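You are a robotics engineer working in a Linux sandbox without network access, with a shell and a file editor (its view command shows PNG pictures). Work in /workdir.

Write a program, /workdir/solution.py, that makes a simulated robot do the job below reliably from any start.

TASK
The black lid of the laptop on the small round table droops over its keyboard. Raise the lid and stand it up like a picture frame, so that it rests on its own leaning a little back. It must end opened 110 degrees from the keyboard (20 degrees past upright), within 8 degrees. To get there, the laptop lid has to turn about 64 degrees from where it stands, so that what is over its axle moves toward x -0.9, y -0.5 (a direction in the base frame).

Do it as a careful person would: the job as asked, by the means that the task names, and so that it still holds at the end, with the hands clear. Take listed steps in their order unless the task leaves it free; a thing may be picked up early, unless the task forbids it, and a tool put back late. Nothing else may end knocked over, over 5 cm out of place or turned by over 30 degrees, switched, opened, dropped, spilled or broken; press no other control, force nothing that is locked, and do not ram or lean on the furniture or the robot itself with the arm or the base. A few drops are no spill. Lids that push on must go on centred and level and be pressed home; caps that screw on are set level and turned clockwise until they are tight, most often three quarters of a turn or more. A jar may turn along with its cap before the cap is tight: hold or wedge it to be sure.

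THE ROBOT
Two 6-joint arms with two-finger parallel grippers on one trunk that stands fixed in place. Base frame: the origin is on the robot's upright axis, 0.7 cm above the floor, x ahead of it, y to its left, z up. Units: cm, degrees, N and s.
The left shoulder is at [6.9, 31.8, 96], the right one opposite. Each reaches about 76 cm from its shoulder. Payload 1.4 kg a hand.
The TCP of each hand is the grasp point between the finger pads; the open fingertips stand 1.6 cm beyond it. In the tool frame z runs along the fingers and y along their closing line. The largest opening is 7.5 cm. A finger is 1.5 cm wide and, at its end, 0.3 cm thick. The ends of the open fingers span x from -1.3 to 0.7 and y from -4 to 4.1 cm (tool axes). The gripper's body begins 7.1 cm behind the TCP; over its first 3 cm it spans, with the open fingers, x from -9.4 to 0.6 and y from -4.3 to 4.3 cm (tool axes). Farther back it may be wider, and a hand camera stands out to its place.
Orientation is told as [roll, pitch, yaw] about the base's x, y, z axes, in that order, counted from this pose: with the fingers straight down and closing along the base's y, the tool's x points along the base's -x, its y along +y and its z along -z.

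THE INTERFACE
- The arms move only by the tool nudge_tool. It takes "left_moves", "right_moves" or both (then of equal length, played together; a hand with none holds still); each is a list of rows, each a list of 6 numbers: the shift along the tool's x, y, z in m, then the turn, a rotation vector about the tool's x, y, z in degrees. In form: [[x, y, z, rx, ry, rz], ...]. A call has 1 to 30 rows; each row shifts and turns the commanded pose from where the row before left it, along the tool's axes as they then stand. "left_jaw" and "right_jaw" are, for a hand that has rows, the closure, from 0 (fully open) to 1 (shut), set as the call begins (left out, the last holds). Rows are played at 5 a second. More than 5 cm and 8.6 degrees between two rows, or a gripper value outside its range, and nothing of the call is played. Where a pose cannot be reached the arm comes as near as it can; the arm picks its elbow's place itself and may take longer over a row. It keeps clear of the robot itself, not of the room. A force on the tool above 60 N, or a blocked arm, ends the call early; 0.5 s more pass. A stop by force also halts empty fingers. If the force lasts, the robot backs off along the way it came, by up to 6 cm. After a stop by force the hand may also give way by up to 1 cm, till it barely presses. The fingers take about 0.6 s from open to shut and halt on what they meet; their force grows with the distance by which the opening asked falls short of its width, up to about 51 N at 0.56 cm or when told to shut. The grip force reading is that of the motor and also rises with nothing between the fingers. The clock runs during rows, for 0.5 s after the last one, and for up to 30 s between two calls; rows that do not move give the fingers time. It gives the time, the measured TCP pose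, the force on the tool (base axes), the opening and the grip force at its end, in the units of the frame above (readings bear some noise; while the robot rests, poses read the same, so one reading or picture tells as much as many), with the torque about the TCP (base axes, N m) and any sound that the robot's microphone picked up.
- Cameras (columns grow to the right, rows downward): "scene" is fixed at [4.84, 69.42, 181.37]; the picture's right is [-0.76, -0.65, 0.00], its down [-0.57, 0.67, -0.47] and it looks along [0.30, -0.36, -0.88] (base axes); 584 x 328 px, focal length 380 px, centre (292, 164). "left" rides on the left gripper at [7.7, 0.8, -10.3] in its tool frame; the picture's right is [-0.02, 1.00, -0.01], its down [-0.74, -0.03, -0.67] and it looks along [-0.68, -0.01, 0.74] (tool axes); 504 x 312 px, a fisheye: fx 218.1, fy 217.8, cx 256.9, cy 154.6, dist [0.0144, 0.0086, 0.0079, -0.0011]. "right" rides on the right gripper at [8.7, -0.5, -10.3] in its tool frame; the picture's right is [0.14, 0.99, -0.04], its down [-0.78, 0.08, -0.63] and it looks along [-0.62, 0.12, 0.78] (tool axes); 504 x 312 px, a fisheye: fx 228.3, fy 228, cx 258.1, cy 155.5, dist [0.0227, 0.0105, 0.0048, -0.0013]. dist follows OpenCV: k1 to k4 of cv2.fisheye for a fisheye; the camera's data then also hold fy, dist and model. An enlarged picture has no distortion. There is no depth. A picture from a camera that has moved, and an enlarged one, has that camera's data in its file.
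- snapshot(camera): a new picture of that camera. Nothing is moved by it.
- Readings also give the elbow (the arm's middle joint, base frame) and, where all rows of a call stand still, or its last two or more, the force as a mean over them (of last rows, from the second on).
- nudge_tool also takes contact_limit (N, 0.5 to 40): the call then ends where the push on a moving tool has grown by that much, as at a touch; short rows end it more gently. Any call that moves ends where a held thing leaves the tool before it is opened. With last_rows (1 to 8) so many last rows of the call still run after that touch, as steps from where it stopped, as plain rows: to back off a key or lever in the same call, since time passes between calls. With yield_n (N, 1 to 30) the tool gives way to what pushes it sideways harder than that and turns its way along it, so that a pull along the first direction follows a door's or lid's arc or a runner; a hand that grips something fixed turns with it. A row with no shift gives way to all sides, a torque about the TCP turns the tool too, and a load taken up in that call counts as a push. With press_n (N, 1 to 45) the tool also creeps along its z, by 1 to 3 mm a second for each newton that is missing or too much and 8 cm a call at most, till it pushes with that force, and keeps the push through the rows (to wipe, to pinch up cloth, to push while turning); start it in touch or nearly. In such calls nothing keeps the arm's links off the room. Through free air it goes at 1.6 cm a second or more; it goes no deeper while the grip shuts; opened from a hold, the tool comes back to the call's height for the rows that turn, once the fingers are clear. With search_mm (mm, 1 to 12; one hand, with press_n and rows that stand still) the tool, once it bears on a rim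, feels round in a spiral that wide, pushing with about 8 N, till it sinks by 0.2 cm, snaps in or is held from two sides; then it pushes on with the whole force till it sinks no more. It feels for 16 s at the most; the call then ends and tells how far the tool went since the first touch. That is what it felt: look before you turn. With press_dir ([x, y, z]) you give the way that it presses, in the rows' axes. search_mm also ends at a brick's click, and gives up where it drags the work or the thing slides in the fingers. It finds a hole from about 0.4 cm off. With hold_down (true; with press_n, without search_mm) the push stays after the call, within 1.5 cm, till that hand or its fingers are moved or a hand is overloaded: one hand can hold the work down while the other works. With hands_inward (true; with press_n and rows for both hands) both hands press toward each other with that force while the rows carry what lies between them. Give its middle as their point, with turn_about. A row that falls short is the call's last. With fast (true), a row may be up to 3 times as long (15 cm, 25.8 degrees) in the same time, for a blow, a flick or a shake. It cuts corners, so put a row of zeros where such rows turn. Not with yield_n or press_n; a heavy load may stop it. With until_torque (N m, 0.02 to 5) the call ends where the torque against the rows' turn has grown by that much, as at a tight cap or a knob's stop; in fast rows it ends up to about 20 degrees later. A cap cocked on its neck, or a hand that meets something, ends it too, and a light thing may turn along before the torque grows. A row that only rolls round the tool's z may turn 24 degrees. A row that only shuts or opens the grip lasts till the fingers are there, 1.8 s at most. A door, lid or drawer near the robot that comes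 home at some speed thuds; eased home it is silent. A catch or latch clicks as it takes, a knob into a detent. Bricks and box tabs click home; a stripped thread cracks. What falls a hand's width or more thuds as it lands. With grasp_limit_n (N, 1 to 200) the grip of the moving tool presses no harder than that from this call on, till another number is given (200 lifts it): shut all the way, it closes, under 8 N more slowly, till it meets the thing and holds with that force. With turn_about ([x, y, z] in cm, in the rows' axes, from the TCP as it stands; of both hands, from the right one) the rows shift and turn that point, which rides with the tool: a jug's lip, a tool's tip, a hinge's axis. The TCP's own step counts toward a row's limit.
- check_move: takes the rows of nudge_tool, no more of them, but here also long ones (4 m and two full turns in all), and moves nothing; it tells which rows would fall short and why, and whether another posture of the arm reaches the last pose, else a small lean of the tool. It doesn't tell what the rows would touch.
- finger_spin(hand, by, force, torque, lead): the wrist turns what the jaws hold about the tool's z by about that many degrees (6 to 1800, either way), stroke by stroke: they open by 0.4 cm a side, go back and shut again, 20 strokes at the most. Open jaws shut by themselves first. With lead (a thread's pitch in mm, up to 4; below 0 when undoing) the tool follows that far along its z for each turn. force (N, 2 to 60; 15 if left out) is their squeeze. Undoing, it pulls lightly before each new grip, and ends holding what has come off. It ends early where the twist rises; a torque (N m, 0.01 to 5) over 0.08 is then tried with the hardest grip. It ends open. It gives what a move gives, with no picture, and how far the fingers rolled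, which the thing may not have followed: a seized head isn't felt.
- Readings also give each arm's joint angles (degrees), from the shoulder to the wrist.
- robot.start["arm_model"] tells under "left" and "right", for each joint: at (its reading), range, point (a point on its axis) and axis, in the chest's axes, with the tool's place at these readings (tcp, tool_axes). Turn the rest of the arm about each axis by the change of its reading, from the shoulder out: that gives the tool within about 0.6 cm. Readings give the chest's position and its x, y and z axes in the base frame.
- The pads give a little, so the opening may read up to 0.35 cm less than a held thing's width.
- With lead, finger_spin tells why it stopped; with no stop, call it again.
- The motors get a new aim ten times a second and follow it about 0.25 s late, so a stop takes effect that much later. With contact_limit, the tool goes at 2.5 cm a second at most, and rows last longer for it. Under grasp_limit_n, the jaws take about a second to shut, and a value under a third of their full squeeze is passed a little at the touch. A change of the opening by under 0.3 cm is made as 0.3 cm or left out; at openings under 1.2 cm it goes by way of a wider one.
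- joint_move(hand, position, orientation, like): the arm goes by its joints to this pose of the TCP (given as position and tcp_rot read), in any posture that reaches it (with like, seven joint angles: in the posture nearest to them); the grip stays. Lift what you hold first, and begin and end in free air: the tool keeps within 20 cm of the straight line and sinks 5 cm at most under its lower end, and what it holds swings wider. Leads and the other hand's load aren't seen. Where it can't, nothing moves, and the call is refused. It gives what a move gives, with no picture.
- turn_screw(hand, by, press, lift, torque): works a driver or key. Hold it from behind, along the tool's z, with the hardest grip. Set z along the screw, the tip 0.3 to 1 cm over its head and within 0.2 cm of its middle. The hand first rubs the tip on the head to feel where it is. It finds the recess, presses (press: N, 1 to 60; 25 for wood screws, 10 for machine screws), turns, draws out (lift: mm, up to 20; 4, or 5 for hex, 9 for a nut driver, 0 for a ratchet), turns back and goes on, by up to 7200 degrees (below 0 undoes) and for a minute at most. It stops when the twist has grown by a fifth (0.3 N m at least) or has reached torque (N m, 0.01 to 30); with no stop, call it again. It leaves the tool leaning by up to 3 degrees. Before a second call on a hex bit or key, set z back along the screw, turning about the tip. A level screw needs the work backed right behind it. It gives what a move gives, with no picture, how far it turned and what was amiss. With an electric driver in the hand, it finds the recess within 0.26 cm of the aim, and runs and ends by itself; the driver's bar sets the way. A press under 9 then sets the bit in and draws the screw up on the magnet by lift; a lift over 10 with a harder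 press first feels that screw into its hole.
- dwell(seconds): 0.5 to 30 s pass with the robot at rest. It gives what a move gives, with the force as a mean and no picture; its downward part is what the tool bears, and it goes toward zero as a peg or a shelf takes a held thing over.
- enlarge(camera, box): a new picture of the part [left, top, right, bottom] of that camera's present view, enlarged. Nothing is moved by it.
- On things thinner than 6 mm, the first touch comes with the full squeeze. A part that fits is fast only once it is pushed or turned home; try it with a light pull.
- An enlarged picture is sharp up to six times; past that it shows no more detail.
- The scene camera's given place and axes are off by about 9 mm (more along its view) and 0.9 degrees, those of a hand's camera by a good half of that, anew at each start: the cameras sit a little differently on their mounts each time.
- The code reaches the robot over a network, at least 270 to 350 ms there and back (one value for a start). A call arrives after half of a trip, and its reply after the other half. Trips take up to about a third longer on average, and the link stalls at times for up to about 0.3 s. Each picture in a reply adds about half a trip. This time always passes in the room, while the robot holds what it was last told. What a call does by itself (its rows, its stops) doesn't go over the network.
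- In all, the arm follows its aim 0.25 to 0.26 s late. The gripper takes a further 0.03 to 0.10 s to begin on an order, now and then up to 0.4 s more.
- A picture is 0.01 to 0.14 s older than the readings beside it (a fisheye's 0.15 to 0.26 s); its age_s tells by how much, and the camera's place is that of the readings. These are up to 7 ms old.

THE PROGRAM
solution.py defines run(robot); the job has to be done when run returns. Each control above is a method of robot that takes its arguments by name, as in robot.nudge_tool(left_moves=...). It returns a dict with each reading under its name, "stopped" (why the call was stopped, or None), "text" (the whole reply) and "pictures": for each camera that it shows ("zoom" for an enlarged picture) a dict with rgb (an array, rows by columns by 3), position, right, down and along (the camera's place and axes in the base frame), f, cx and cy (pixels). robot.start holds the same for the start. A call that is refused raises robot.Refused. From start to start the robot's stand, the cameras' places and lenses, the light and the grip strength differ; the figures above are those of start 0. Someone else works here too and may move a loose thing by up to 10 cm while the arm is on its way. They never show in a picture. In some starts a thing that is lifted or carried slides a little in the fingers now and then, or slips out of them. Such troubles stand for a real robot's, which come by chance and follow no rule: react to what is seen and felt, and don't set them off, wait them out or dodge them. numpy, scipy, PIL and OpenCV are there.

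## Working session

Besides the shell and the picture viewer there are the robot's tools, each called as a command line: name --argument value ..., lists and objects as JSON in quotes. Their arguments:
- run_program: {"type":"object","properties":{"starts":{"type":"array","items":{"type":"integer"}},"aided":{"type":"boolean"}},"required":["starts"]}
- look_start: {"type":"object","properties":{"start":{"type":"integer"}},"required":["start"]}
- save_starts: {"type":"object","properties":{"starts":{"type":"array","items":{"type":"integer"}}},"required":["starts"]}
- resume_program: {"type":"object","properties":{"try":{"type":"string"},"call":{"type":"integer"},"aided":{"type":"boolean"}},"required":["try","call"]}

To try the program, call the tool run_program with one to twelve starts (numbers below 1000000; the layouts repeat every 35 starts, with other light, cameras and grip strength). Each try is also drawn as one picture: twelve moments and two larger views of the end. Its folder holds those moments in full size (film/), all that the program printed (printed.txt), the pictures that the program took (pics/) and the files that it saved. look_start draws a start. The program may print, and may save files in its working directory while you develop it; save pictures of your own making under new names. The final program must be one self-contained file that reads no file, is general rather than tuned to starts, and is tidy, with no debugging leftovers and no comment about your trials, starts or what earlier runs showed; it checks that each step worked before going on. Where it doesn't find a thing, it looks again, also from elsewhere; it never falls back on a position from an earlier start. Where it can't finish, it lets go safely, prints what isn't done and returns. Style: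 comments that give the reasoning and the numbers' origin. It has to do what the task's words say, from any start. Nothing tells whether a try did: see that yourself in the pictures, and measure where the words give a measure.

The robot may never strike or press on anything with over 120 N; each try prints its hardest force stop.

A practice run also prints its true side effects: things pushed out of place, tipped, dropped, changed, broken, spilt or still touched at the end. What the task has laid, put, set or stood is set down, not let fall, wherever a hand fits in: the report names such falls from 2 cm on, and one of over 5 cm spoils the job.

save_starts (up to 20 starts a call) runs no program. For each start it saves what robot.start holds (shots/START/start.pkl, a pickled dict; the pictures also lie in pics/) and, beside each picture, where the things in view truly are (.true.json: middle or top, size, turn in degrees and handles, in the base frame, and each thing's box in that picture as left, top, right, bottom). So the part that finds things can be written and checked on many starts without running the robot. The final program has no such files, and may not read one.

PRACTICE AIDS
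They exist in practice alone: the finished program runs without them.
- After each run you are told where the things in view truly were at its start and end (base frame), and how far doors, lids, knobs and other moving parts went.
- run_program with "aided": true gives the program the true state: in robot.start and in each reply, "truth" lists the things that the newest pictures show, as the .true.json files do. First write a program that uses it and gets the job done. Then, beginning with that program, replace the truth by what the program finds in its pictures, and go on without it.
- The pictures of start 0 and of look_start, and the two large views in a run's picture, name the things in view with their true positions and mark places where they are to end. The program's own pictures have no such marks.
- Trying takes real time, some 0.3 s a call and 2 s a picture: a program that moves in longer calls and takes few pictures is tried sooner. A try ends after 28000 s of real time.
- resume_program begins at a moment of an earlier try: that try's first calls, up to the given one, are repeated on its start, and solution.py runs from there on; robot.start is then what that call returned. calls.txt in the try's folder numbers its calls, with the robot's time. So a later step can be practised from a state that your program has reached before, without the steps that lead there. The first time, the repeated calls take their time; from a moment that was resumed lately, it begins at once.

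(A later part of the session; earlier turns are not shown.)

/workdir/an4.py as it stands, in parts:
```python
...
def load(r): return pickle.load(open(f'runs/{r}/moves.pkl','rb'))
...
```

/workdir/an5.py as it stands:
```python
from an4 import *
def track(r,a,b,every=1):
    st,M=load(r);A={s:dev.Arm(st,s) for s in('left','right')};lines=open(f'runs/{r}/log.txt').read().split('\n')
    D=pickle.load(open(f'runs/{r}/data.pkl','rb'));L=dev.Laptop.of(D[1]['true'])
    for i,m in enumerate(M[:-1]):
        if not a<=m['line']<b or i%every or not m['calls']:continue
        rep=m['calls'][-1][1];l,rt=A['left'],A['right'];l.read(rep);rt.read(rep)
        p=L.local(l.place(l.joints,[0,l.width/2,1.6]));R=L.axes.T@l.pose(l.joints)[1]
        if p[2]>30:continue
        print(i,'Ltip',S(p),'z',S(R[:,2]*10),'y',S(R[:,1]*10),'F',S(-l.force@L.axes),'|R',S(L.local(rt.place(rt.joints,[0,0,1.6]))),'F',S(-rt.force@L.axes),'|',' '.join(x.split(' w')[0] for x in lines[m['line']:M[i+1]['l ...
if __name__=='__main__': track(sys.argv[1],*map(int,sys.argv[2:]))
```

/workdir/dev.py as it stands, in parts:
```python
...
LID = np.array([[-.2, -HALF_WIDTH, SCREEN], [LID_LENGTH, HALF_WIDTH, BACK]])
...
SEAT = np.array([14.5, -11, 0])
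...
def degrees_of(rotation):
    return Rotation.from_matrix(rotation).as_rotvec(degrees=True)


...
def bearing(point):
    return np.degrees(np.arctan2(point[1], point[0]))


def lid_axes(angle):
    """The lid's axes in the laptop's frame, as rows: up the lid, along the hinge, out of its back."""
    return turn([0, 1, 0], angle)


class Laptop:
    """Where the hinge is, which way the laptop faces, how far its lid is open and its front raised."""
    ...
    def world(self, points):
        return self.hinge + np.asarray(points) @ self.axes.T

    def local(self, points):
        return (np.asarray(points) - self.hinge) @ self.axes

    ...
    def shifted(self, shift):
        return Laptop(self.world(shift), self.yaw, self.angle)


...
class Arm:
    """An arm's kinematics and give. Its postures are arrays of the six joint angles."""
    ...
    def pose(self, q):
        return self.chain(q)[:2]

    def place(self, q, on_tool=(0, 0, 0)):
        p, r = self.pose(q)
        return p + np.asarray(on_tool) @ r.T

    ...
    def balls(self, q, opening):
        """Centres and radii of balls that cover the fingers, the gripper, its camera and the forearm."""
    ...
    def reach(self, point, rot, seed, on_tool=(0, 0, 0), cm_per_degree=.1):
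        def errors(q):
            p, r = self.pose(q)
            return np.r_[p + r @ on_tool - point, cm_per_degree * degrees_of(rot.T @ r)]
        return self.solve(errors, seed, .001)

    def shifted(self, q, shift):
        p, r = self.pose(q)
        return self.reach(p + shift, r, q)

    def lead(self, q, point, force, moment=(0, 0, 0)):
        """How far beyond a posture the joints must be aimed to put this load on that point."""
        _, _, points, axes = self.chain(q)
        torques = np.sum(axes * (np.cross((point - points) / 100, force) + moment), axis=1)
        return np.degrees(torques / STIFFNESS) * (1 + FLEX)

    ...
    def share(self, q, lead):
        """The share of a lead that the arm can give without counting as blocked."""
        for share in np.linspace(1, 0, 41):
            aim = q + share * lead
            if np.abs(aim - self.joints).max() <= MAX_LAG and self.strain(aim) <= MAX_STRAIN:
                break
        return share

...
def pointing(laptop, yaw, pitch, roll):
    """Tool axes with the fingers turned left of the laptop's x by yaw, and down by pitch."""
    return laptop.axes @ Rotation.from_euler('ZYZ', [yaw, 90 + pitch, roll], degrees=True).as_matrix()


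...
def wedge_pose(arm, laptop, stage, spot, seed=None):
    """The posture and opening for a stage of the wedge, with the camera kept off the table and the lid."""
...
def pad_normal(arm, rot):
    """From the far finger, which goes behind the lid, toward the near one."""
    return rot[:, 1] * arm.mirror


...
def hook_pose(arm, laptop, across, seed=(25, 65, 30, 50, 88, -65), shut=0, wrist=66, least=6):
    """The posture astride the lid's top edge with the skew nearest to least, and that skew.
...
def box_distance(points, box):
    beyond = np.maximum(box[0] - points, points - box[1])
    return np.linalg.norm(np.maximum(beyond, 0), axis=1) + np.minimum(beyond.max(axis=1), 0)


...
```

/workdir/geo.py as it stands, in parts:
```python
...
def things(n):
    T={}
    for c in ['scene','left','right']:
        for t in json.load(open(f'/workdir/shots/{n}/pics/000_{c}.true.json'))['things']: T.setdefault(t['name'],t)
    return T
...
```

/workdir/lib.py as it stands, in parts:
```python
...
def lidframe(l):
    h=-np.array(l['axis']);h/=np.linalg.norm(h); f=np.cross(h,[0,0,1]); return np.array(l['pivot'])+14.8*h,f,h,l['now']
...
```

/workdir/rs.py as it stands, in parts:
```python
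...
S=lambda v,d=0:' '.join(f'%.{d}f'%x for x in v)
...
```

resume_program --try "042_start45" --call 131 --aided true

```text
start 45: the program ran to its end; ended at 543 s after 204 calls; force stops 0; side effects: laptop was pushed out of place; picture: runs/044_start45/film.png
truly, at the start (base frame, cm): laptop lid middle [63.5, 1.9, 84.4], turned to 51.0 degrees (shut 0.0, open 130.0); parts carton middle [53.9, 34.1, 78.6], turned 126.0 degrees; parts box lid middle [56.4, 24.5, 78.6], turned 101.0 degrees; small parts box middle [56.4, 24.5, 76.3], turned 101.0 degrees; small screwdriver middle [31.6, 15.4, 74.5], turned -86.0 degrees; adapter lead middle [65.2, -19.7, 74.2]; small screwdriver middle [38.2, 3.6, 74.5], turned 146.0 degrees; water bottle middle [72.3, 26.3, 87.5], turned 123.0 degrees; bottle cap middle [72.3, 26.3, 102.3], turned 123.0 degrees; laptop middle [68.3, 1.4, 74.6], turned 174.0 degrees
truly, at the end (base frame, cm): laptop lid middle [52.3, 2.9, 84.8], turned to 55.0 degrees (shut 0.0, open 130.0); small screwdriver middle [38.2, 3.6, 74.5], turned 146.0 degrees; usb adapter middle [60.1, -23.7, 73.0], turned 48.0 degrees; adapter lead middle [55.4, -19.1, 74.7]; laptop cable plug middle [54.3, -12.8, 74.7], turned 177.0 degrees; laptop middle [57.8, 2.6, 74.6], turned 177.0 degrees; small screwdriver middle [31.6, 15.4, 74.5], turned -86.0 degrees; usb cable middle [76.7, -10.4, 73.8]; parts box lid middle [56.4, 24.5, 78.6], turned 101.0 degrees; small parts box middle [56.4, 24.5, 76.3], turned 101.0 degrees; parts carton middle [53.9, 34.1, 78.6], turned 126.0 degrees
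truly, parts that move: laptop lid turns from 0 (shut) to 130 (open) degrees: 51 at the start, 51 to 57.6 on the way, 55 at the end
57.6(-12.0 -0.2 0.2)2
88 46 -3 0 pitch 36 ytilt 31 p0 16.8 -13.0 -0.2 slide 0.0 0.1 0.1 0.1 -11.1 rel -11.4 2.6 0.3 57.4
88 52 -3 0 pitch 51 ytilt 5 p0 16.4 -12.7 -0.2 slide 0.1 0.1 0.1 0.1 -0.3 -0.9 -2.6 rel -2.7 0.1 0.2 57.2
88 58 0 0 pitch 56 ytilt 4 p0 16.2 -12.7 0.1 slide 0.1 0.1 0.1 -0.0 -0.3 -1.1 -2.5 rel -2.5 0.1 0.0 57.0
88 58 20 0 pitch 55 ytilt 14 p0 15.9 -12.4 0.0 slide 0.1 0.1 0.1 0.1 -0.2 -1.1 -2.6 rel -2.7 0.2 0.2 56.8
88 58 45 0 pitch 54 ytilt 27 p0 15.8 -12.3 0.2 slide 0.1 0.2 0.2 0.2 -0.4 -1.6 -4.1 rel -4.2 -0.1 -0.0 56.5
88 58 -25 0 pitch 57 ytilt -9 p0 16.2 -12.7 0.1 slide 0.0 0.1 0.1 0.1 -0.3 -1.1 -1.5 -1.5 rel -1.5 0.2 -0.0 56.3
88 66 0 0 pitch 62 ytilt -1 p0 15.8 -12.7 0.1 slide 0.0 0.0 0.1 0.1 -0.1 -0.6 -1.3 -1.6 rel -1.5 0.2 0.1 56.2
88 66 25 0 pitch 62 ytilt 12 p0 15.4 -12.5 0.1 slide 0.0 -0.0 0.0 -0.0 0.0 -0.7 -1.6 -3.3 rel -3.4 0.2 0.1 56.0
88 66 -25 0 pitch 64 ytilt -10 p0 16.1 -13.7 0.0 slide 0.0 0.1 0.1 0.1 0.1 -0.2 -0.8 -1.0 rel -1.0 0.2 0.1 56.0
88 58 0 2 pitch 56 ytilt 4 p0 15.8 -12.9 0.2 slide 0.0 -0.0 0.0 -0.4 -0.6 -0.8 -1.7 -2.6 rel -2.7 0.2 0.1 55.8
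88 46 0 2 pitch 41 ytilt 14 p0 15.8 -12.9 -0.0 slide 0.1 0.0 -5.5 rel -5.5 1.8 0.3 55.7
88 58 0 4 pitch 56 ytilt 2 p0 15.6 -13.2 0.0 slide 0.0 0.1 -0.0 -0.5 -0.5 -0.7 -1.1 -1.8 rel -1.8 0.2 0.2 55.5
110 58 0 0 pitch 55 ytilt -7 p0 15.6 -13.3 0.1 slide 0.0 0.0 0.1 0.1 -0.2 -1.0 -1.0 -0.9 rel -0.9 0.3 -0.0 55.3
70 58 0 0 pitch 59 ytilt 6 p0 15.7 -13.3 -0.0 slide -0.0 0.0 0.1 0.1 -0.1 -0.6 -1.7 rel -1.7 0.0 0.1 55.1
```

```bash
cd /workdir && cat s3.py | head -20; cat > st23.py <<'E'
import os;os.environ['OMP_NUM_THREADS']='1'
from rs import *
from dev import *
from sim import things
st=pickle.load(open('runs/042_start45/moves.pkl','rb'))[0];Lf,R=Arm(st,'left'),Arm(st,'right')
def lap(n,d,th=None):
    O,f,h,t=lidframe(things(n)['laptop lid']);return Laptop(O-d*f-.15*d*h,bearing(f),th or t)
tip=np.array([.7,0,1.6])
def ev(L,yaw,pitch,roll,spot,hq):
    rot=pointing(L,yaw,pitch,roll);q=R.reach(L.world(spot),rot,wedge_pose(R,L,3,spot)[0],tip,cm_per_degree=.02)
    r=L.axes.T@R.pose(q)[1];pt=-np.degrees(np.arcsin(r[2,2]));er=np.linalg.norm(degrees_of(rot.T@R.pose(q)[1]))
    c,rad=R.balls(q,0);lid=(box_distance(L.local(c)@lid_axes(L.angle).T,LID)-rad).min()
    lf=min((np.linalg.norm(c[:,None]-o,axis=2)-s-rad[:,None]).min() for o,s in hq)
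    R.joints=q;sh=R.share(q,R.lead(q,R.place(q,tip),L.axes@[16,0,-40.]))*40
    return pt,er,lid,lf,sh,q
if __name__=='__main__':
  for n,d,th in eval(sys.argv[1]):
    L=lap(n,d,th);spot=np.array(eval(sys.argv[2]),float);q=hook_pose(Lf,L,-8)[0];ro=Lf.pose(q)[1]
    hq=[Lf.balls(x,7.5) for x in(q,Lf.shifted(q,-2*pad_normal(Lf,ro)+.5*ro[:,2]))]
    print(n,d,L.angle,'dist %.0f'%np.linalg.norm(L.world(SEAT)-R.points[1]),'flat',S(ev(L,74,26,68,spot,hq)[:5]))
    for yaw in(40,55,70,85,100):
        print('  yaw',yaw,' | '.join(S(ev(L,yaw,56,ro,spot,hq)[:5]) for ro in(-30,0,30,60,90)))
E
python st23.py "[(10,12,58),(33,11,50),(21,11,56),(33,0,66),(7,18,46),(9,18,64)]" "[17,-12,0]"
```

```text
import pickle,numpy as np,dev,sys
from dev import *
from geo import things,lidframe
np.set_printoptions(precision=0,suppress=True,linewidth=200)
def lay(n):
    st=pickle.load(open(f'shots/{n}/start.pkl','rb'));O,f,h,th=lidframe(things(n)['laptop lid'])
    return Arm(st,'left'),Arm(st,'right'),Laptop(O,bearing(f),th)
def side(arm,L,radius,sign,seed):
    A=lid_axes(L.angle);edge=[radius,-HALF_WIDTH+1.5,.65]@A
    def errors(q):
        p,r=arm.pose(q);R=A@L.axes.T@r
        return np.r_[3*(L.local(p)-edge),20*(R[:,1]-[0,0,sign]),2*(R[:,2]-[0,1,0])]
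    q=arm.solve(errors,seed,.002);p,r=arm.pose(q);R=A@L.axes.T@r
    c,rad=arm.balls(q,7.5);loc=L.local(c)
    return q,np.degrees(np.arccos(R[2,1]*sign)),np.degrees(np.arctan2(R[0,2],R[1,2])),np.linalg.norm(L.local(p)-edge),(loc[:,2]+1.5-rad).min()
if __name__=='__main__':
    l,r,L=lay(34);print(r.points.round(1),r.low,r.high,r.tcp,r.at)
    for n in(34,33,11,5,21,22):
        l,r,L=lay(n)
        for sign in(1,-1):
10 12 58 dist 57 flat 26 1 6 12 24
  yaw 40 56 0 -4 -1 40 | 56 0 -2 -0 40 | 56 0 0 2 40 | 56 0 -2 4 38 | 56 0 -3 0 34
  yaw 55 56 0 -2 -0 40 | 56 0 -0 0 40 | 56 0 2 2 40 | 56 0 -0 4 38 | 56 0 -3 2 33
  yaw 70 56 0 -1 0 40 | 56 0 1 1 40 | 56 0 4 2 40 | 56 0 3 5 36 | 56 0 -1 4 31
  yaw 85 56 0 1 1 40 | 56 1 2 1 40 | 55 4 4 3 40 | 53 6 5 5 36 | 54 6 1 7 31
  yaw 100 56 1 2 2 40 | 55 5 3 1 40 | 53 10 4 2 40 | 52 14 5 4 38 | 52 15 3 7 32
33 11 50 dist 58 flat 26 1 6 10 24
  yaw 40 56 0 -2 -1 40 | 56 0 -2 -0 40 | 56 0 0 2 40 | 56 0 -1 4 37 | 56 0 -1 -0 33
  yaw 55 56 0 -2 -0 40 | 56 0 -1 1 40 | 56 0 1 2 40 | 56 0 -0 5 38 | 56 0 -1 2 33
  yaw 70 56 0 -2 -0 40 | 56 0 -0 1 40 | 56 0 2 3 40 | 55 1 3 5 36 | 56 0 -1 5 31
  yaw 85 56 0 -1 -0 40 | 56 1 0 1 40 | 54 5 2 3 40 | 53 8 4 5 36 | 53 8 1 7 31
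  yaw 100 56 1 -0 1 40 | 54 6 0 1 40 | 53 12 2 2 40 | 51 15 4 5 37 | 51 16 3 7 32
21 11 56 dist 49 flat 26 0 6 11 24
  yaw 40 56 0 -3 -0 40 | 56 0 -2 1 40 | 56 0 0 2 40 | 56 0 -2 3 40 | 56 0 -2 -1 37
  yaw 55 56 0 -2 1 40 | 56 0 -1 1 40 | 56 0 2 3 40 | 56 0 -0 5 39 | 56 0 -2 1 33
  yaw 70 56 0 -1 1 40 | 56 0 1 2 40 | 56 0 3 3 40 | 56 0 3 5 37 | 56 0 -1 4 31
  yaw 85 56 0 1 2 40 | 56 0 2 2 40 | 56 0 5 3 40 | 56 0 6 5 38 | 56 0 2 6 32
  yaw 100 56 2 2 2 40 | 56 0 3 2 40 | 56 1 6 3 38 | 56 1 6 5 33 | 56 1 4 6 31
33 0 66 dist 68 flat 21 17 3 13 22
  yaw 40 44 12 -2 2 25 | 42 15 -1 3 25 | 41 16 0 5 24 | 43 14 -2 6 23 | 47 10 -2 2 23
  yaw 55 43 13 -0 4 24 | 41 17 0 4 24 | 39 20 2 5 24 | 40 20 -2 7 23 | 43 17 -2 4 23
  yaw 70 44 16 0 3 24 | 40 21 1 4 24 | 37 25 3 6 24 | 37 26 1 7 23 | 39 25 -2 6 23
  yaw 85 44 20 1 4 24 | 40 26 2 4 24 | 36 31 3 6 24 | 35 33 4 8 23 | 37 34 -1 9 23
  yaw 100 44 25 2 4 23 | 40 31 2 4 24 | 36 37 3 5 24 | 34 41 4 7 24 | 35 42 1 9 23
7 18 46 dist 71 flat 19 27 1 9 19
  yaw 40 38 19 -2 0 21 | 34 22 -2 0 21 | 34 24 -1 3 21 | 36 22 -2 4 20 | 40 19 -1 4 20
  yaw 55 38 20 -3 1 21 | 34 25 -2 1 21 | 32 28 -0 2 20 | 33 28 -3 5 20 | 36 26 -1 6 20
  yaw 70 37 24 -2 1 20 | 34 29 -2 1 21 | 31 33 -0 2 20 | 31 35 -0 5 20 | 33 34 -2 7 20
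  yaw 85 37 28 -2 1 20 | 34 34 -2 1 20 | 30 39 -1 2 20 | 29 42 1 4 20 | 31 43 -3 7 20
  yaw 100 39 33 -2 2 20 | 34 39 -2 2 20 | 31 45 -1 2 20 | 29 49 0 3 20 | 30 51 -1 6 20
9 18 64 dist 72 flat 18 29 1 12 19
  yaw 40 36 20 -2 2 20 | 33 24 -0 3 20 | 32 25 -0 4 20 | 35 24 -2 6 20 | 39 20 -2 6 19
  yaw 55 36 22 -1 3 20 | 32 27 0 3 20 | 31 29 2 5 20 | 32 30 -2 6 19 | 35 27 -3 8 19
  yaw 70 35 25 -0 4 20 | 32 30 1 4 20 | 30 35 2 4 20 | 30 36 0 7 20 | 32 36 -2 8 19
  yaw 85 37 29 0 4 19 | 32 35 1 4 20 | 29 40 2 4 20 | 29 43 3 7 20 | 30 44 -2 8 19
  yaw 100 37 35 1 5 19 | 33 40 1 4 20 | 29 46 2 4 20 | 28 50 3 6 20 | 29 52 -0 8 19
```

```bash
cd /workdir && sed -n 1,129p sim.py | cut -c1-260 | head -64; grep -n -i "tilt\|raised" src/1_head.py src/2_see.py; ls -d src*; diff src/2_see.py src_v1/2_see.py
```

```text
"""Own rough model of the arms, the table and the laptop, for trying controllers offline."""
import mujoco, pickle, sys, time
from geo import *
class Refused(Exception): pass
def S(v): return ' '.join('%.5f'%x for x in np.ravel(v))
def finger(s):
    V=[]
    for z,xs,t0,t1 in [(1.6,(.7,-.6),0,.25),(0,(.7,-2),0,.55),(-2,(.7,-3.8),0,1.1),(-4,(.7,-6),0,2.),(-6.3,(.7,-9.4),0,2.8)]:
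        V.append([(x,s*t,z) for x in xs for t in (t0,t1)])
    return [np.array(V[i]+V[i+1])/100 for i in range(4)]
class Sim:
    Refused=Refused
    def __init__(s,n,tau=3.,mu=.33,mut=.3,pad=.9,seed=0,err=1.,mass=1.,flex=.075,fr=1.,at=None):
        rng=np.random.default_rng(seed+1000*n)
        s.start=pickle.load(open(f'/workdir/shots/{n}/start.pkl','rb'));s.T=things(n)
        s.O,f,h,s.th0=lidframe(s.T['laptop lid']);s.A=np.c_[f,h,UP];s.flex=flex
        if at: s.O=np.r_[at[:2],s.O[2]];s.A=rot(UP,np.radians(at[2]));s.th0=at[3];s.T={}
        s.arms={k:Arm(s,k) for k in('left','right')}
        s.off={k:err*rng.normal(size=6)*[.2,.2,.3,1.5,1.5,1.5] for k in s.arms}
        X='';ACT='';EQ=''
        ME=''.join(f'<mesh name="f{j}{i}" vertex="{S(v)}"/>' for j,sg in enumerate((1,-1)) for i,v in enumerate(finger(sg)))
        for k,a in s.arms.items():
            ct='contype="2" conaffinity="5"' if k=='left' else 'contype="4" conaffinity="3"'
            for i in range(6):
                X+=f'<body name="{k}{i}" gravcomp="1"><inertial pos="{S(a.pt[i]/100)}" mass="{[1,1,1,.5,.4,.3][i]}" diaginertia=".002 .002 .002"/><joint name="{k}{i}" pos="{S(a.pt[i]/100)}" axis="{S(a.ax[i])}" range="{S(np.radians(a.rng[i]-a.at[i]))}" armature
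                ACT+=f'<position name="{k}{i}" joint="{k}{i}" kp="{KJ[i]/(1+flex)}"/>'
                if i in(1,2): X+=f'<geom name="{k}link{i}" type="capsule" fromto="{S(a.pt[i]/100)} {S(a.pt[i+1]/100)}" size=".035" {ct}/>'
                if i==3: X+=f'<geom name="{k}link3" type="capsule" fromto="{S(a.pt[3]/100)} {S((a.tcp+a.R@[-4.5,0,-16.5])/100+(a.pt[4]-a.tcp-a.R@[-4.5,0,-16.5])/np.linalg.norm(a.pt[4]-a.tcp-a.R@[-4.5,0,-16.5])*.045)}" size=".034" {ct}/>'
            q=Rot.from_matrix(a.R).as_quat()
            X+=f'<body name="{k}tool" pos="{S(a.tcp/100)}" quat="{S(np.r_[q[3],q[:3]])}" gravcomp="1"><inertial pos="0 0 -.1" mass=".3" diaginertia=".001 .001 .001"/>'
            X+=f'<geom name="{k}plate" type="box" pos="-.044 0 -.082" size=".05 .043 .011" {ct}/><geom name="{k}motor" type="cylinder" pos="-.045 0 -.14" size=".031 .047" {ct}/><geom name="{k}cam" type="box" pos=".09 0 -.118" size=".017 .017 .017" {ct}/><geom 
            for j,sg in enumerate((1,-1)):
                X+=f'<body name="{k}f{j}" gravcomp="1"><inertial pos="0 0 0" mass=".1" diaginertia=".0001 .0001 .0001"/><joint name="{k}f{j}" type="slide" axis="0 {sg} 0" range="0 .0375" armature="1" damping="100"/>'+''.join(f'<geom name="{k}f{j}_{i}" type="me
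            EQ+=f'<joint joint1="{k}f0" joint2="{k}f1" solref=".005 1"/>'
            ACT+=f'<position name="{k}jaw" joint="{k}f0" kp="36000" forcerange="-102 102"/>'
            X+='</body>'*7
        q=Rot.from_matrix(s.A).as_quat();Q=S(np.r_[q[3],q[:3]]);W=lambda p:S((s.O+s.A@p)/100)
        OB=''
        for nm,t in s.T.items():
            if nm in('water bottle','bottle cap'): OB+=f'<geom name="{nm}" type="cylinder" pos="{S(np.array(t["centre"])/100)}" size="{t["size"][0]/200} {t["size"][2]/200}"/>'
            if nm in('small parts box','parts carton'): OB+=f'<geom name="{nm}" type="box" pos="{S(np.array(t["centre"])/100)}" size="{S(np.array(t["size"])/200)}" euler="0 0 {np.radians(t["yaw"])}"/>'
        xml=f'''<mujoco><compiler angle="radian"/><option timestep=".002" integrator="implicitfast" cone="elliptic" impratio="10" noslip_iterations="3"/>
<default><geom friction="{mu} .002 .0001" solref=".006 1" contype="1" conaffinity="7"/></default><asset>{ME}</asset><worldbody><light pos="0 0 3"/>
<geom name="table" type="box" pos="{W([-1,3,-3.5])}" quat="{Q}" size=".31 .29 .02" friction="{mut} .002 .0001" priority="1" rgba="1 .5 0 1"/>{OB}{X}
<body name="base" pos="{W([0,0,0])}" quat="{Q}"><freejoint name="base"/><geom name="base" type="box" pos=".115 0 -.0075" size=".114 .148 .0075" mass="{.9*mass}"/>
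<body name="lid"><joint name="lid" axis="0 -1 0" range="0 2.27" frictionloss="{tau}" damping=".05" armature=".002" solreffriction=".005 1" solimpfriction=".99 .999 .001"/><geom name="lid" type="box" pos=".11 0 .0065" size=".112 .148 .0025" mass="{.42*mass}" rg
</worldbody><equality>{EQ}</equality><actuator>{ACT}</actuator></mujoco>'''
        s.m=m=mujoco.MjModel.from_xml_string(xml);s.d=d=mujoco.MjData(m)
        d.joint('lid').qpos[0]=np.radians(s.th0)
        s.ji={k:[m.joint(f'{k}{i}').qposadr[0] for i in range(6)] for k in s.arms}
        s.ai={k:[m.actuator(f'{k}{i}').id for i in range(6)] for k in s.arms}
        s.w={k:7.5 for k in s.arms};s.wg=dict(s.w);s.gl={k:51. for k in s.arms}
        for k in s.arms:
            d.joint(k+'f0').qpos[0]=d.joint(k+'f1').qpos[0]=.0375;d.actuator(k+'jaw').ctrl[0]=.0375
            d.qpos[s.ji[k]]=np.radians(s.off[k])
        s.tipg={m.geom(f'{k}f{j}_{i}').id:(k,pad if i=='p' else mu) for k in s.arms for j in(0,1) for i in(0,'p')}
        for g in s.tipg: m.geom_priority[g]=2
        s.hits={};s.maxtilt=0;s.maxlead=0;s.blocked=0;s.calls=0
        s.play({k:a.q for k,a in s.arms.items()},.3)
        s.start=dict(s.start);s.start['truth']=s.truth()
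    def qm(s,k):
        a=s.arms[k];qt=np.degrees(s.d.qpos[s.ji[k]])+a.at-s.off[k];return qt+s.flex/(1+s.flex)*(a.q-qt)
    def play(s,goal,T):
        n=max(1,int(T/.02));q0={k:a.q.copy() for k,a in s.arms.items()}
src/1_head.py:70:    """Where the hinge is, which way the laptop faces, how far its lid is open and its front raised."""
src/1_head.py:72:    def __init__(self, hinge, yaw, angle, tilt=0):
src/1_head.py:73:        self.hinge, self.yaw, self.angle, self.tilt = np.array(hinge, float), yaw, angle, tilt
src/1_head.py:74:        self.axes = turn(UP, yaw) @ lid_axes(tilt).T
src/1_head.py:81:        return np.r_[self.hinge, self.yaw, self.angle, self.tilt]
src/1_head.py:93:    def opened(self, angle, tilt=0):
src/1_head.py:94:        return Laptop(self.hinge, self.yaw, angle, tilt)
src/2_see.py:129:                laptop = Laptop(near.hinge, yaw, angle, near.tilt)
src/2_see.py:133:                found.append([scores.max(), *(near.hinge + shifts[scores.argmax()]), yaw, angle, near.tilt])
src/2_see.py:166:    doubt = np.concatenate([[10, 10, height_doubt, 20, 20, 15 if guess.tilt > 1 else .01]] + [view.doubt for view in views])
src
src_v1
src_v2_backstop
src_v3_unfold
129c129
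<                 laptop = Laptop(near.hinge, yaw, angle, near.tilt)
---
>                 laptop = Laptop(near.hinge, yaw, angle)
133c133
<                 found.append([scores.max(), *(near.hinge + shifts[scores.argmax()]), yaw, angle, near.tilt])
---
>                 found.append([scores.max(), *(near.hinge + shifts[scores.argmax()]), yaw, angle])
135c135
<             if len(best) < 3 and all(np.any(np.abs(guess - other) > [4, 4, 4, 9, 13, 13]) for other in best):
---
>             if len(best) < 3 and all(np.any(np.abs(guess - other) > [4, 4, 4, 9, 13]) for other in best):
166c166
<     doubt = np.concatenate([[10, 10, height_doubt, 20, 20, 15 if guess.tilt > 1 else .01]] + [view.doubt for view in views])
---
>     doubt = np.concatenate([[10, 10, height_doubt, 20, 20]] + [view.doubt for view in views])
170c170
<                 for view, slip, match in zip(views, x[6:].reshape(-1, 7), matches)]
---
>                 for view, slip, match in zip(views, x[5:].reshape(-1, 7), matches)]
178c178
<                    for view, slip in zip(views, state[6:].reshape(-1, 7))]
---
>                    for view, slip in zip(views, state[5:].reshape(-1, 7))]
181c181
<     return Fit((np.concatenate(support) - CHANCE).sum(), Laptop.of(state), state[6:].reshape(-1, 7),
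---
>     return Fit((np.concatenate(support) - CHANCE).sum(), Laptop.of(state), state[5:].reshape(-1, 7),
```

```bash
cd /workdir && cut -c1-140 runs/042_start42/log.txt | cat -n | sed -n 1,48p; python an5.py 042_start42 14 36 | cut -c1-80
```

```text
     1	sight 46(0 0)0 err [ 0.3 -0.   0.9 -1.4  0.7 -0. ] shares [0.79 0.73 0.88]
     2	sight 46(0 0)0 err [ 0.4  0.2  0.4 -1.5  0.8  0. ] shares [0.8  0.76 0.91]
     3	sight 46(0 0)0 err [ 0.3  0.2  0.4 -1.3  0.6 -0. ] shares [0.64 0.78]
     4	straddled skew 56 est 45 r 217 w7.5 0.0 F [11.  5.  2.] [-2. -2. -2.]
     5	drag d 0 s 56 F0 -2 F1 0 e0 1 e1 0 e2 -0 w7.5 0.0 F [0. 1. 1.] [-3. -2. -3.]
     6	drag d 10 s 55 F0 -2 F1 0 e0 -9 e1 -1 e2 -2 w7.5 0.0 F [16.  4.  3.] [ 1.  0. -1.]
     7	drag d 20 s 54 F0 -3 F1 -0 e0 -13 e1 -3 e2 -7 w7.5 0.0 F [11.  4.  4.] [-2. -2. -3.]
     8	drag d 20 s 54 F0 -5 F1 -1 e0 -11 e1 -2 e2 -9 w7.5 0.0 F [10.  5.  5.] [-2. -2. -2.]
     9	drag d 20 s 54 F0 -7 F1 -1 e0 -9 e1 -1 e2 -11 w7.5 0.0 F [14.  7.  6.] [-1. -1. -2.]
    10	drag d 30 s 53 F0 -8 F1 -1 e0 -7 e1 -2 e2 -19 w7.5 0.0 F [12.  7.  8.] [-4. -1. -2.]
    11	drag d 35 s 52 F0 -9 F1 -1 e0 -10 e1 -3 e2 -21 w7.5 0.0 F [ 8.  6. 10.] [-2. -1. -2.]
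    12	off  w7.5 0.0 F [-2. -1. -1.] [-2. -1. -2.]
    13	sight 54(0 0)0 err [ 0.4  0.2  0.4 -1.3  0.7  0. ] shares [0.8  0.75 0.89]
    14	sight 54(0 0)0 err [ 0.4  0.4  0.4 -1.3  1.   0. ] shares [0.71 0.77]
    15	straddled skew 48 est 53 r 205 w7.5 0.0 F [9. 3. 1.] [5. 3. 2.]
    16	pinched  w2.8 0.0 F [ 3. -2. 10.] [5. 3. 2.]
    17	guide l0 0 l1 0 l2 1 l3 3 l4 0 l5 1 lag 16 w1.2 0.0 F [-12.  -6.   2.] [5. 2. 1.]
    18	guide l0 1 l1 -1 l2 1 l3 1 l4 3 l5 1 lag 19 w0.6 0.0 F [8. 0. 9.] [6. 4. 2.]
    19	guide l0 1 l1 -2 l2 1 l3 1 l4 5 l5 1 lag 19 w0.6 0.0 F [10.  1.  6.] [5. 3. 1.]
    20	guide l0 1 l1 -3 l2 0 l3 3 l4 6 l5 1 lag 25 w0.6 0.0 F [ 9. -0. -1.] [5. 4. 2.]
    21	guide l0 1 l1 -5 l2 -0 l3 6 l4 5 l5 3 lag 31 w0.6 0.0 F [15.  1. -6.] [4. 4. 1.]
    22	guide l0 1 l1 -5 l2 -1 l3 9 l4 4 l5 4 lag 19 w0.5 0.0 F [13.  2. -6.] [4. 4. 4.]
    23	guide l0 1 l1 -5 l2 -1 l3 11 l4 3 l5 5 lag 13 w0.5 0.0 F [ -4.  -1. -13.] [5. 4. 2.]
    24	guide l0 1 l1 -5 l2 -1 l3 13 l4 2 l5 5 lag 12 w0.5 0.0 F [ 6.  2. -7.] [4. 2. 1.]
    25	guide l0 1 l1 -5 l2 -0 l3 14 l4 2 l5 5 lag 16 w0.5 0.0 F [ 8.  1. -6.] [5. 3. 2.]
    26	guide l0 1 l1 -5 l2 0 l3 14 l4 1 l5 5 lag 9 w0.5 0.0 F [ 8.  1. -7.] [6. 3. 3.]
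    27	guide l0 1 l1 -4 l2 0 l3 14 l4 1 l5 5 lag 6 w0.5 0.0 F [ 8.  0. -5.] [4. 4. 2.]
    28	guide l0 1 l1 -4 l2 0 l3 12 l4 1 l5 5 lag 11 w0.5 0.0 F [ 7.  1. -6.] [5. 3. 2.]
    29	guide l0 1 l1 -4 l2 -0 l3 11 l4 2 l5 4 lag 13 w0.5 0.0 F [ 4. -0. -6.] [5. 3. 2.]
    30	guide l0 1 l1 -4 l2 -1 l3 9 l4 2 l5 4 lag 14 w0.5 0.0 F [ 4. -1. -7.] [5. 4. 1.]
    31	guide l0 1 l1 -4 l2 -1 l3 8 l4 3 l5 4 lag 13 w0.5 0.0 F [-0. -1. -8.] [4. 3. 2.]
    32	guide l0 1 l1 -4 l2 -1 l3 7 l4 3 l5 4 lag 12 w0.5 0.0 F [-0. -1. -8.] [4. 3. 2.]
    33	guide l0 1 l1 -4 l2 -2 l3 6 l4 3 l5 4 lag 10 w0.5 0.0 F [ 0. -1. -8.] [5. 5. 3.]
    34	guide l0 1 l1 -4 l2 -2 l3 5 l4 3 l5 3 lag 7 w0.5 0.0 F [ -6.   0. -11.] [4. 3. 2.]
    35	guide l0 1 l1 -4 l2 -2 l3 4 l4 3 l5 3 lag 5 w0.6 0.0 F [ -3.   1. -10.] [5. 4. 2.]
    36	off  w7.5 0.0 F [ 2.  2. -2.] [6. 3. 2.]
    37	sight 103(-11 3)-1 err [ 0.2  0.5  0.4 -0.8  0.9  0. ] shares [0.72 0.65 0.62]
    38	sight 103(-11 3)-1 err [ 0.3  0.6  0.4 -0.7  1.2  0. ] shares [0.57 0.65]
    39	straddled skew 1 est 107 r 214 w7.5 0.0 F [5. 2. 0.] [6. 3. 3.]
    40	pinched  w0.5 0.0 F [-2. -2.  1.] [6. 4. 3.]
    41	guide l0 0 l1 -0 l2 -1 l3 -6 l4 1 l5 -0 lag 2 w0.5 0.0 F [-2. -0.  2.] [6. 6. 4.]
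    42	guide l0 0 l1 0 l2 -1 l3 -6 l4 1 l5 1 lag 2 w0.5 0.0 F [-6. -0. -2.] [6. 4. 4.]
    43	guide l0 0 l1 0 l2 -1 l3 -6 l4 1 l5 1 lag 3 w0.5 0.0 F [-10.  -1.  -3.] [5. 5. 3.]
    44	guide l0 -0 l1 0 l2 -1 l3 -6 l4 1 l5 2 lag 2 w0.5 0.0 F [-8. -1. -2.] [5. 4. 2.]
    45	guide l0 -0 l1 0 l2 -1 l3 -6 l4 1 l5 2 lag 3 w0.5 0.0 F [-10.  -0.  -2.] [6. 4. 3.]
    46	off  w7.5 0.0 F [-2.  2. -4.] [6. 5. 3.]
    47	sight 103(-3 -1)-2 err [ 0.3  0.3  0.4 -1.1  0.8  0. ] shares [0.64 0.62 0.7 ]
29 Ltip 15 0 20 z 3 -2 -9 y 10 0 3 F -2 2 -1 |R -1 -20 38 F -7 -2 -1 | 
30 Ltip 16 0 16 z 2 -2 -10 y 10 0 2 F 11 -5 4 |R -1 -20 38 F -6 -1 -2 | 
31 Ltip 13 0 13 z 2 -2 -10 y 10 0 2 F -10 2 -1 |R -1 -20 38 F -6 0 -2 | straddle
32 Ltip 9 0 15 z 1 -2 -10 y 10 0 1 F 3 1 -2 |R -1 -20 38 F -6 0 -3 | 
33 Ltip 8 0 15 z 1 -2 -10 y 10 0 1 F -2 3 -10 |R -1 -20 38 F -6 0 -2 | pinched 
34 Ltip 4 0 16 z 0 -2 -10 y 10 0 -0 F 13 0 -2 |R -1 -20 38 F -5 0 -1 | guide l0 
35 Ltip 2 0 16 z 0 -2 -10 y 10 0 -0 F -8 4 -9 |R -1 -20 38 F -7 0 -2 | guide l0 
36 Ltip 2 -1 16 z 0 -2 -10 y 10 0 -0 F -10 4 -6 |R -1 -20 38 F -6 -1 -1 | guide 
37 Ltip 1 0 16 z 0 -1 -10 y 10 0 0 F -8 5 1 |R -1 -20 38 F -6 -1 -2 | guide l0 1
38 Ltip 1 1 17 z 1 -1 -10 y 10 0 1 F -14 6 6 |R -1 -20 38 F -6 -1 -1 | guide l0 
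39 Ltip -1 1 19 z 1 -1 -10 y 10 0 1 F -13 4 6 |R -1 -20 38 F -5 -2 -4 | guide l0
40 Ltip -4 1 20 z 1 0 -10 y 10 0 1 F 4 -1 13 |R -1 -20 38 F -7 -1 -2 | guide l0 
41 Ltip -6 1 20 z 0 0 -10 y 10 0 0 F -6 1 7 |R -1 -20 38 F -5 0 -1 | guide l0 1 
42 Ltip -7 1 20 z 0 0 -10 y 10 0 0 F -8 3 6 |R -1 -20 38 F -6 0 -2 | guide l0 1 
43 Ltip -10 2 20 z 1 0 -10 y 10 0 1 F -7 2 7 |R -1 -20 38 F -6 0 -3 | guide l0 1
44 Ltip -12 3 19 z 1 1 -10 y 10 0 1 F -8 4 5 |R -1 -20 38 F -6 -1 -2 | guide l0 
45 Ltip -15 3 17 z 1 1 -10 y 10 0 1 F -7 3 6 |R -1 -20 38 F -6 -1 -2 | guide l0 
46 Ltip -15 3 17 z 2 1 -10 y 10 0 2 F -4 2 6 |R -1 -20 38 F -6 -1 -2 | guide l0 
47 Ltip -15 3 17 z 2 1 -10 y 10 0 2 F -3 2 7 |R -1 -20 38 F -6 -1 -1 | guide l0 
48 Ltip -14 3 17 z 2 1 -10 y 10 0 2 F 1 1 8 |R -1 -20 38 F -5 -1 -2 | guide l0 1
49 Ltip -14 3 17 z 2 1 -10 y 10 0 2 F 1 0 8 |R -1 -20 38 F -5 -1 -2 | guide l0 1
50 Ltip -14 3 17 z 2 1 -10 y 10 0 2 F 0 1 8 |R -1 -20 38 F -7 -2 -3 | guide l0 1
51 Ltip -14 3 17 z 2 0 -10 y 10 0 2 F 5 -3 11 |R -1 -20 38 F -6 -1 -2 | guide l0
52 Ltip -13 3 17 z 2 0 -10 y 10 0 2 F 2 -2 10 |R -1 -20 38 F -6 -1 -2 | guide l0
53 Ltip -14 2 17 z 2 0 -10 y 10 0 2 F 0 0 4 |R -1 -20 38 F -6 -1 -1 | 
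54 Ltip -11 3 18 z 2 1 -10 y 10 0 2 F 0 0 2 |R -1 -20 38 F -6 -1 -2 | 
55 Ltip -12 2 28 z 3 -1 -9 y 9 0 3 F -2 -1 2 |R -1 -20 38 F -7 0 -2 | off 
```

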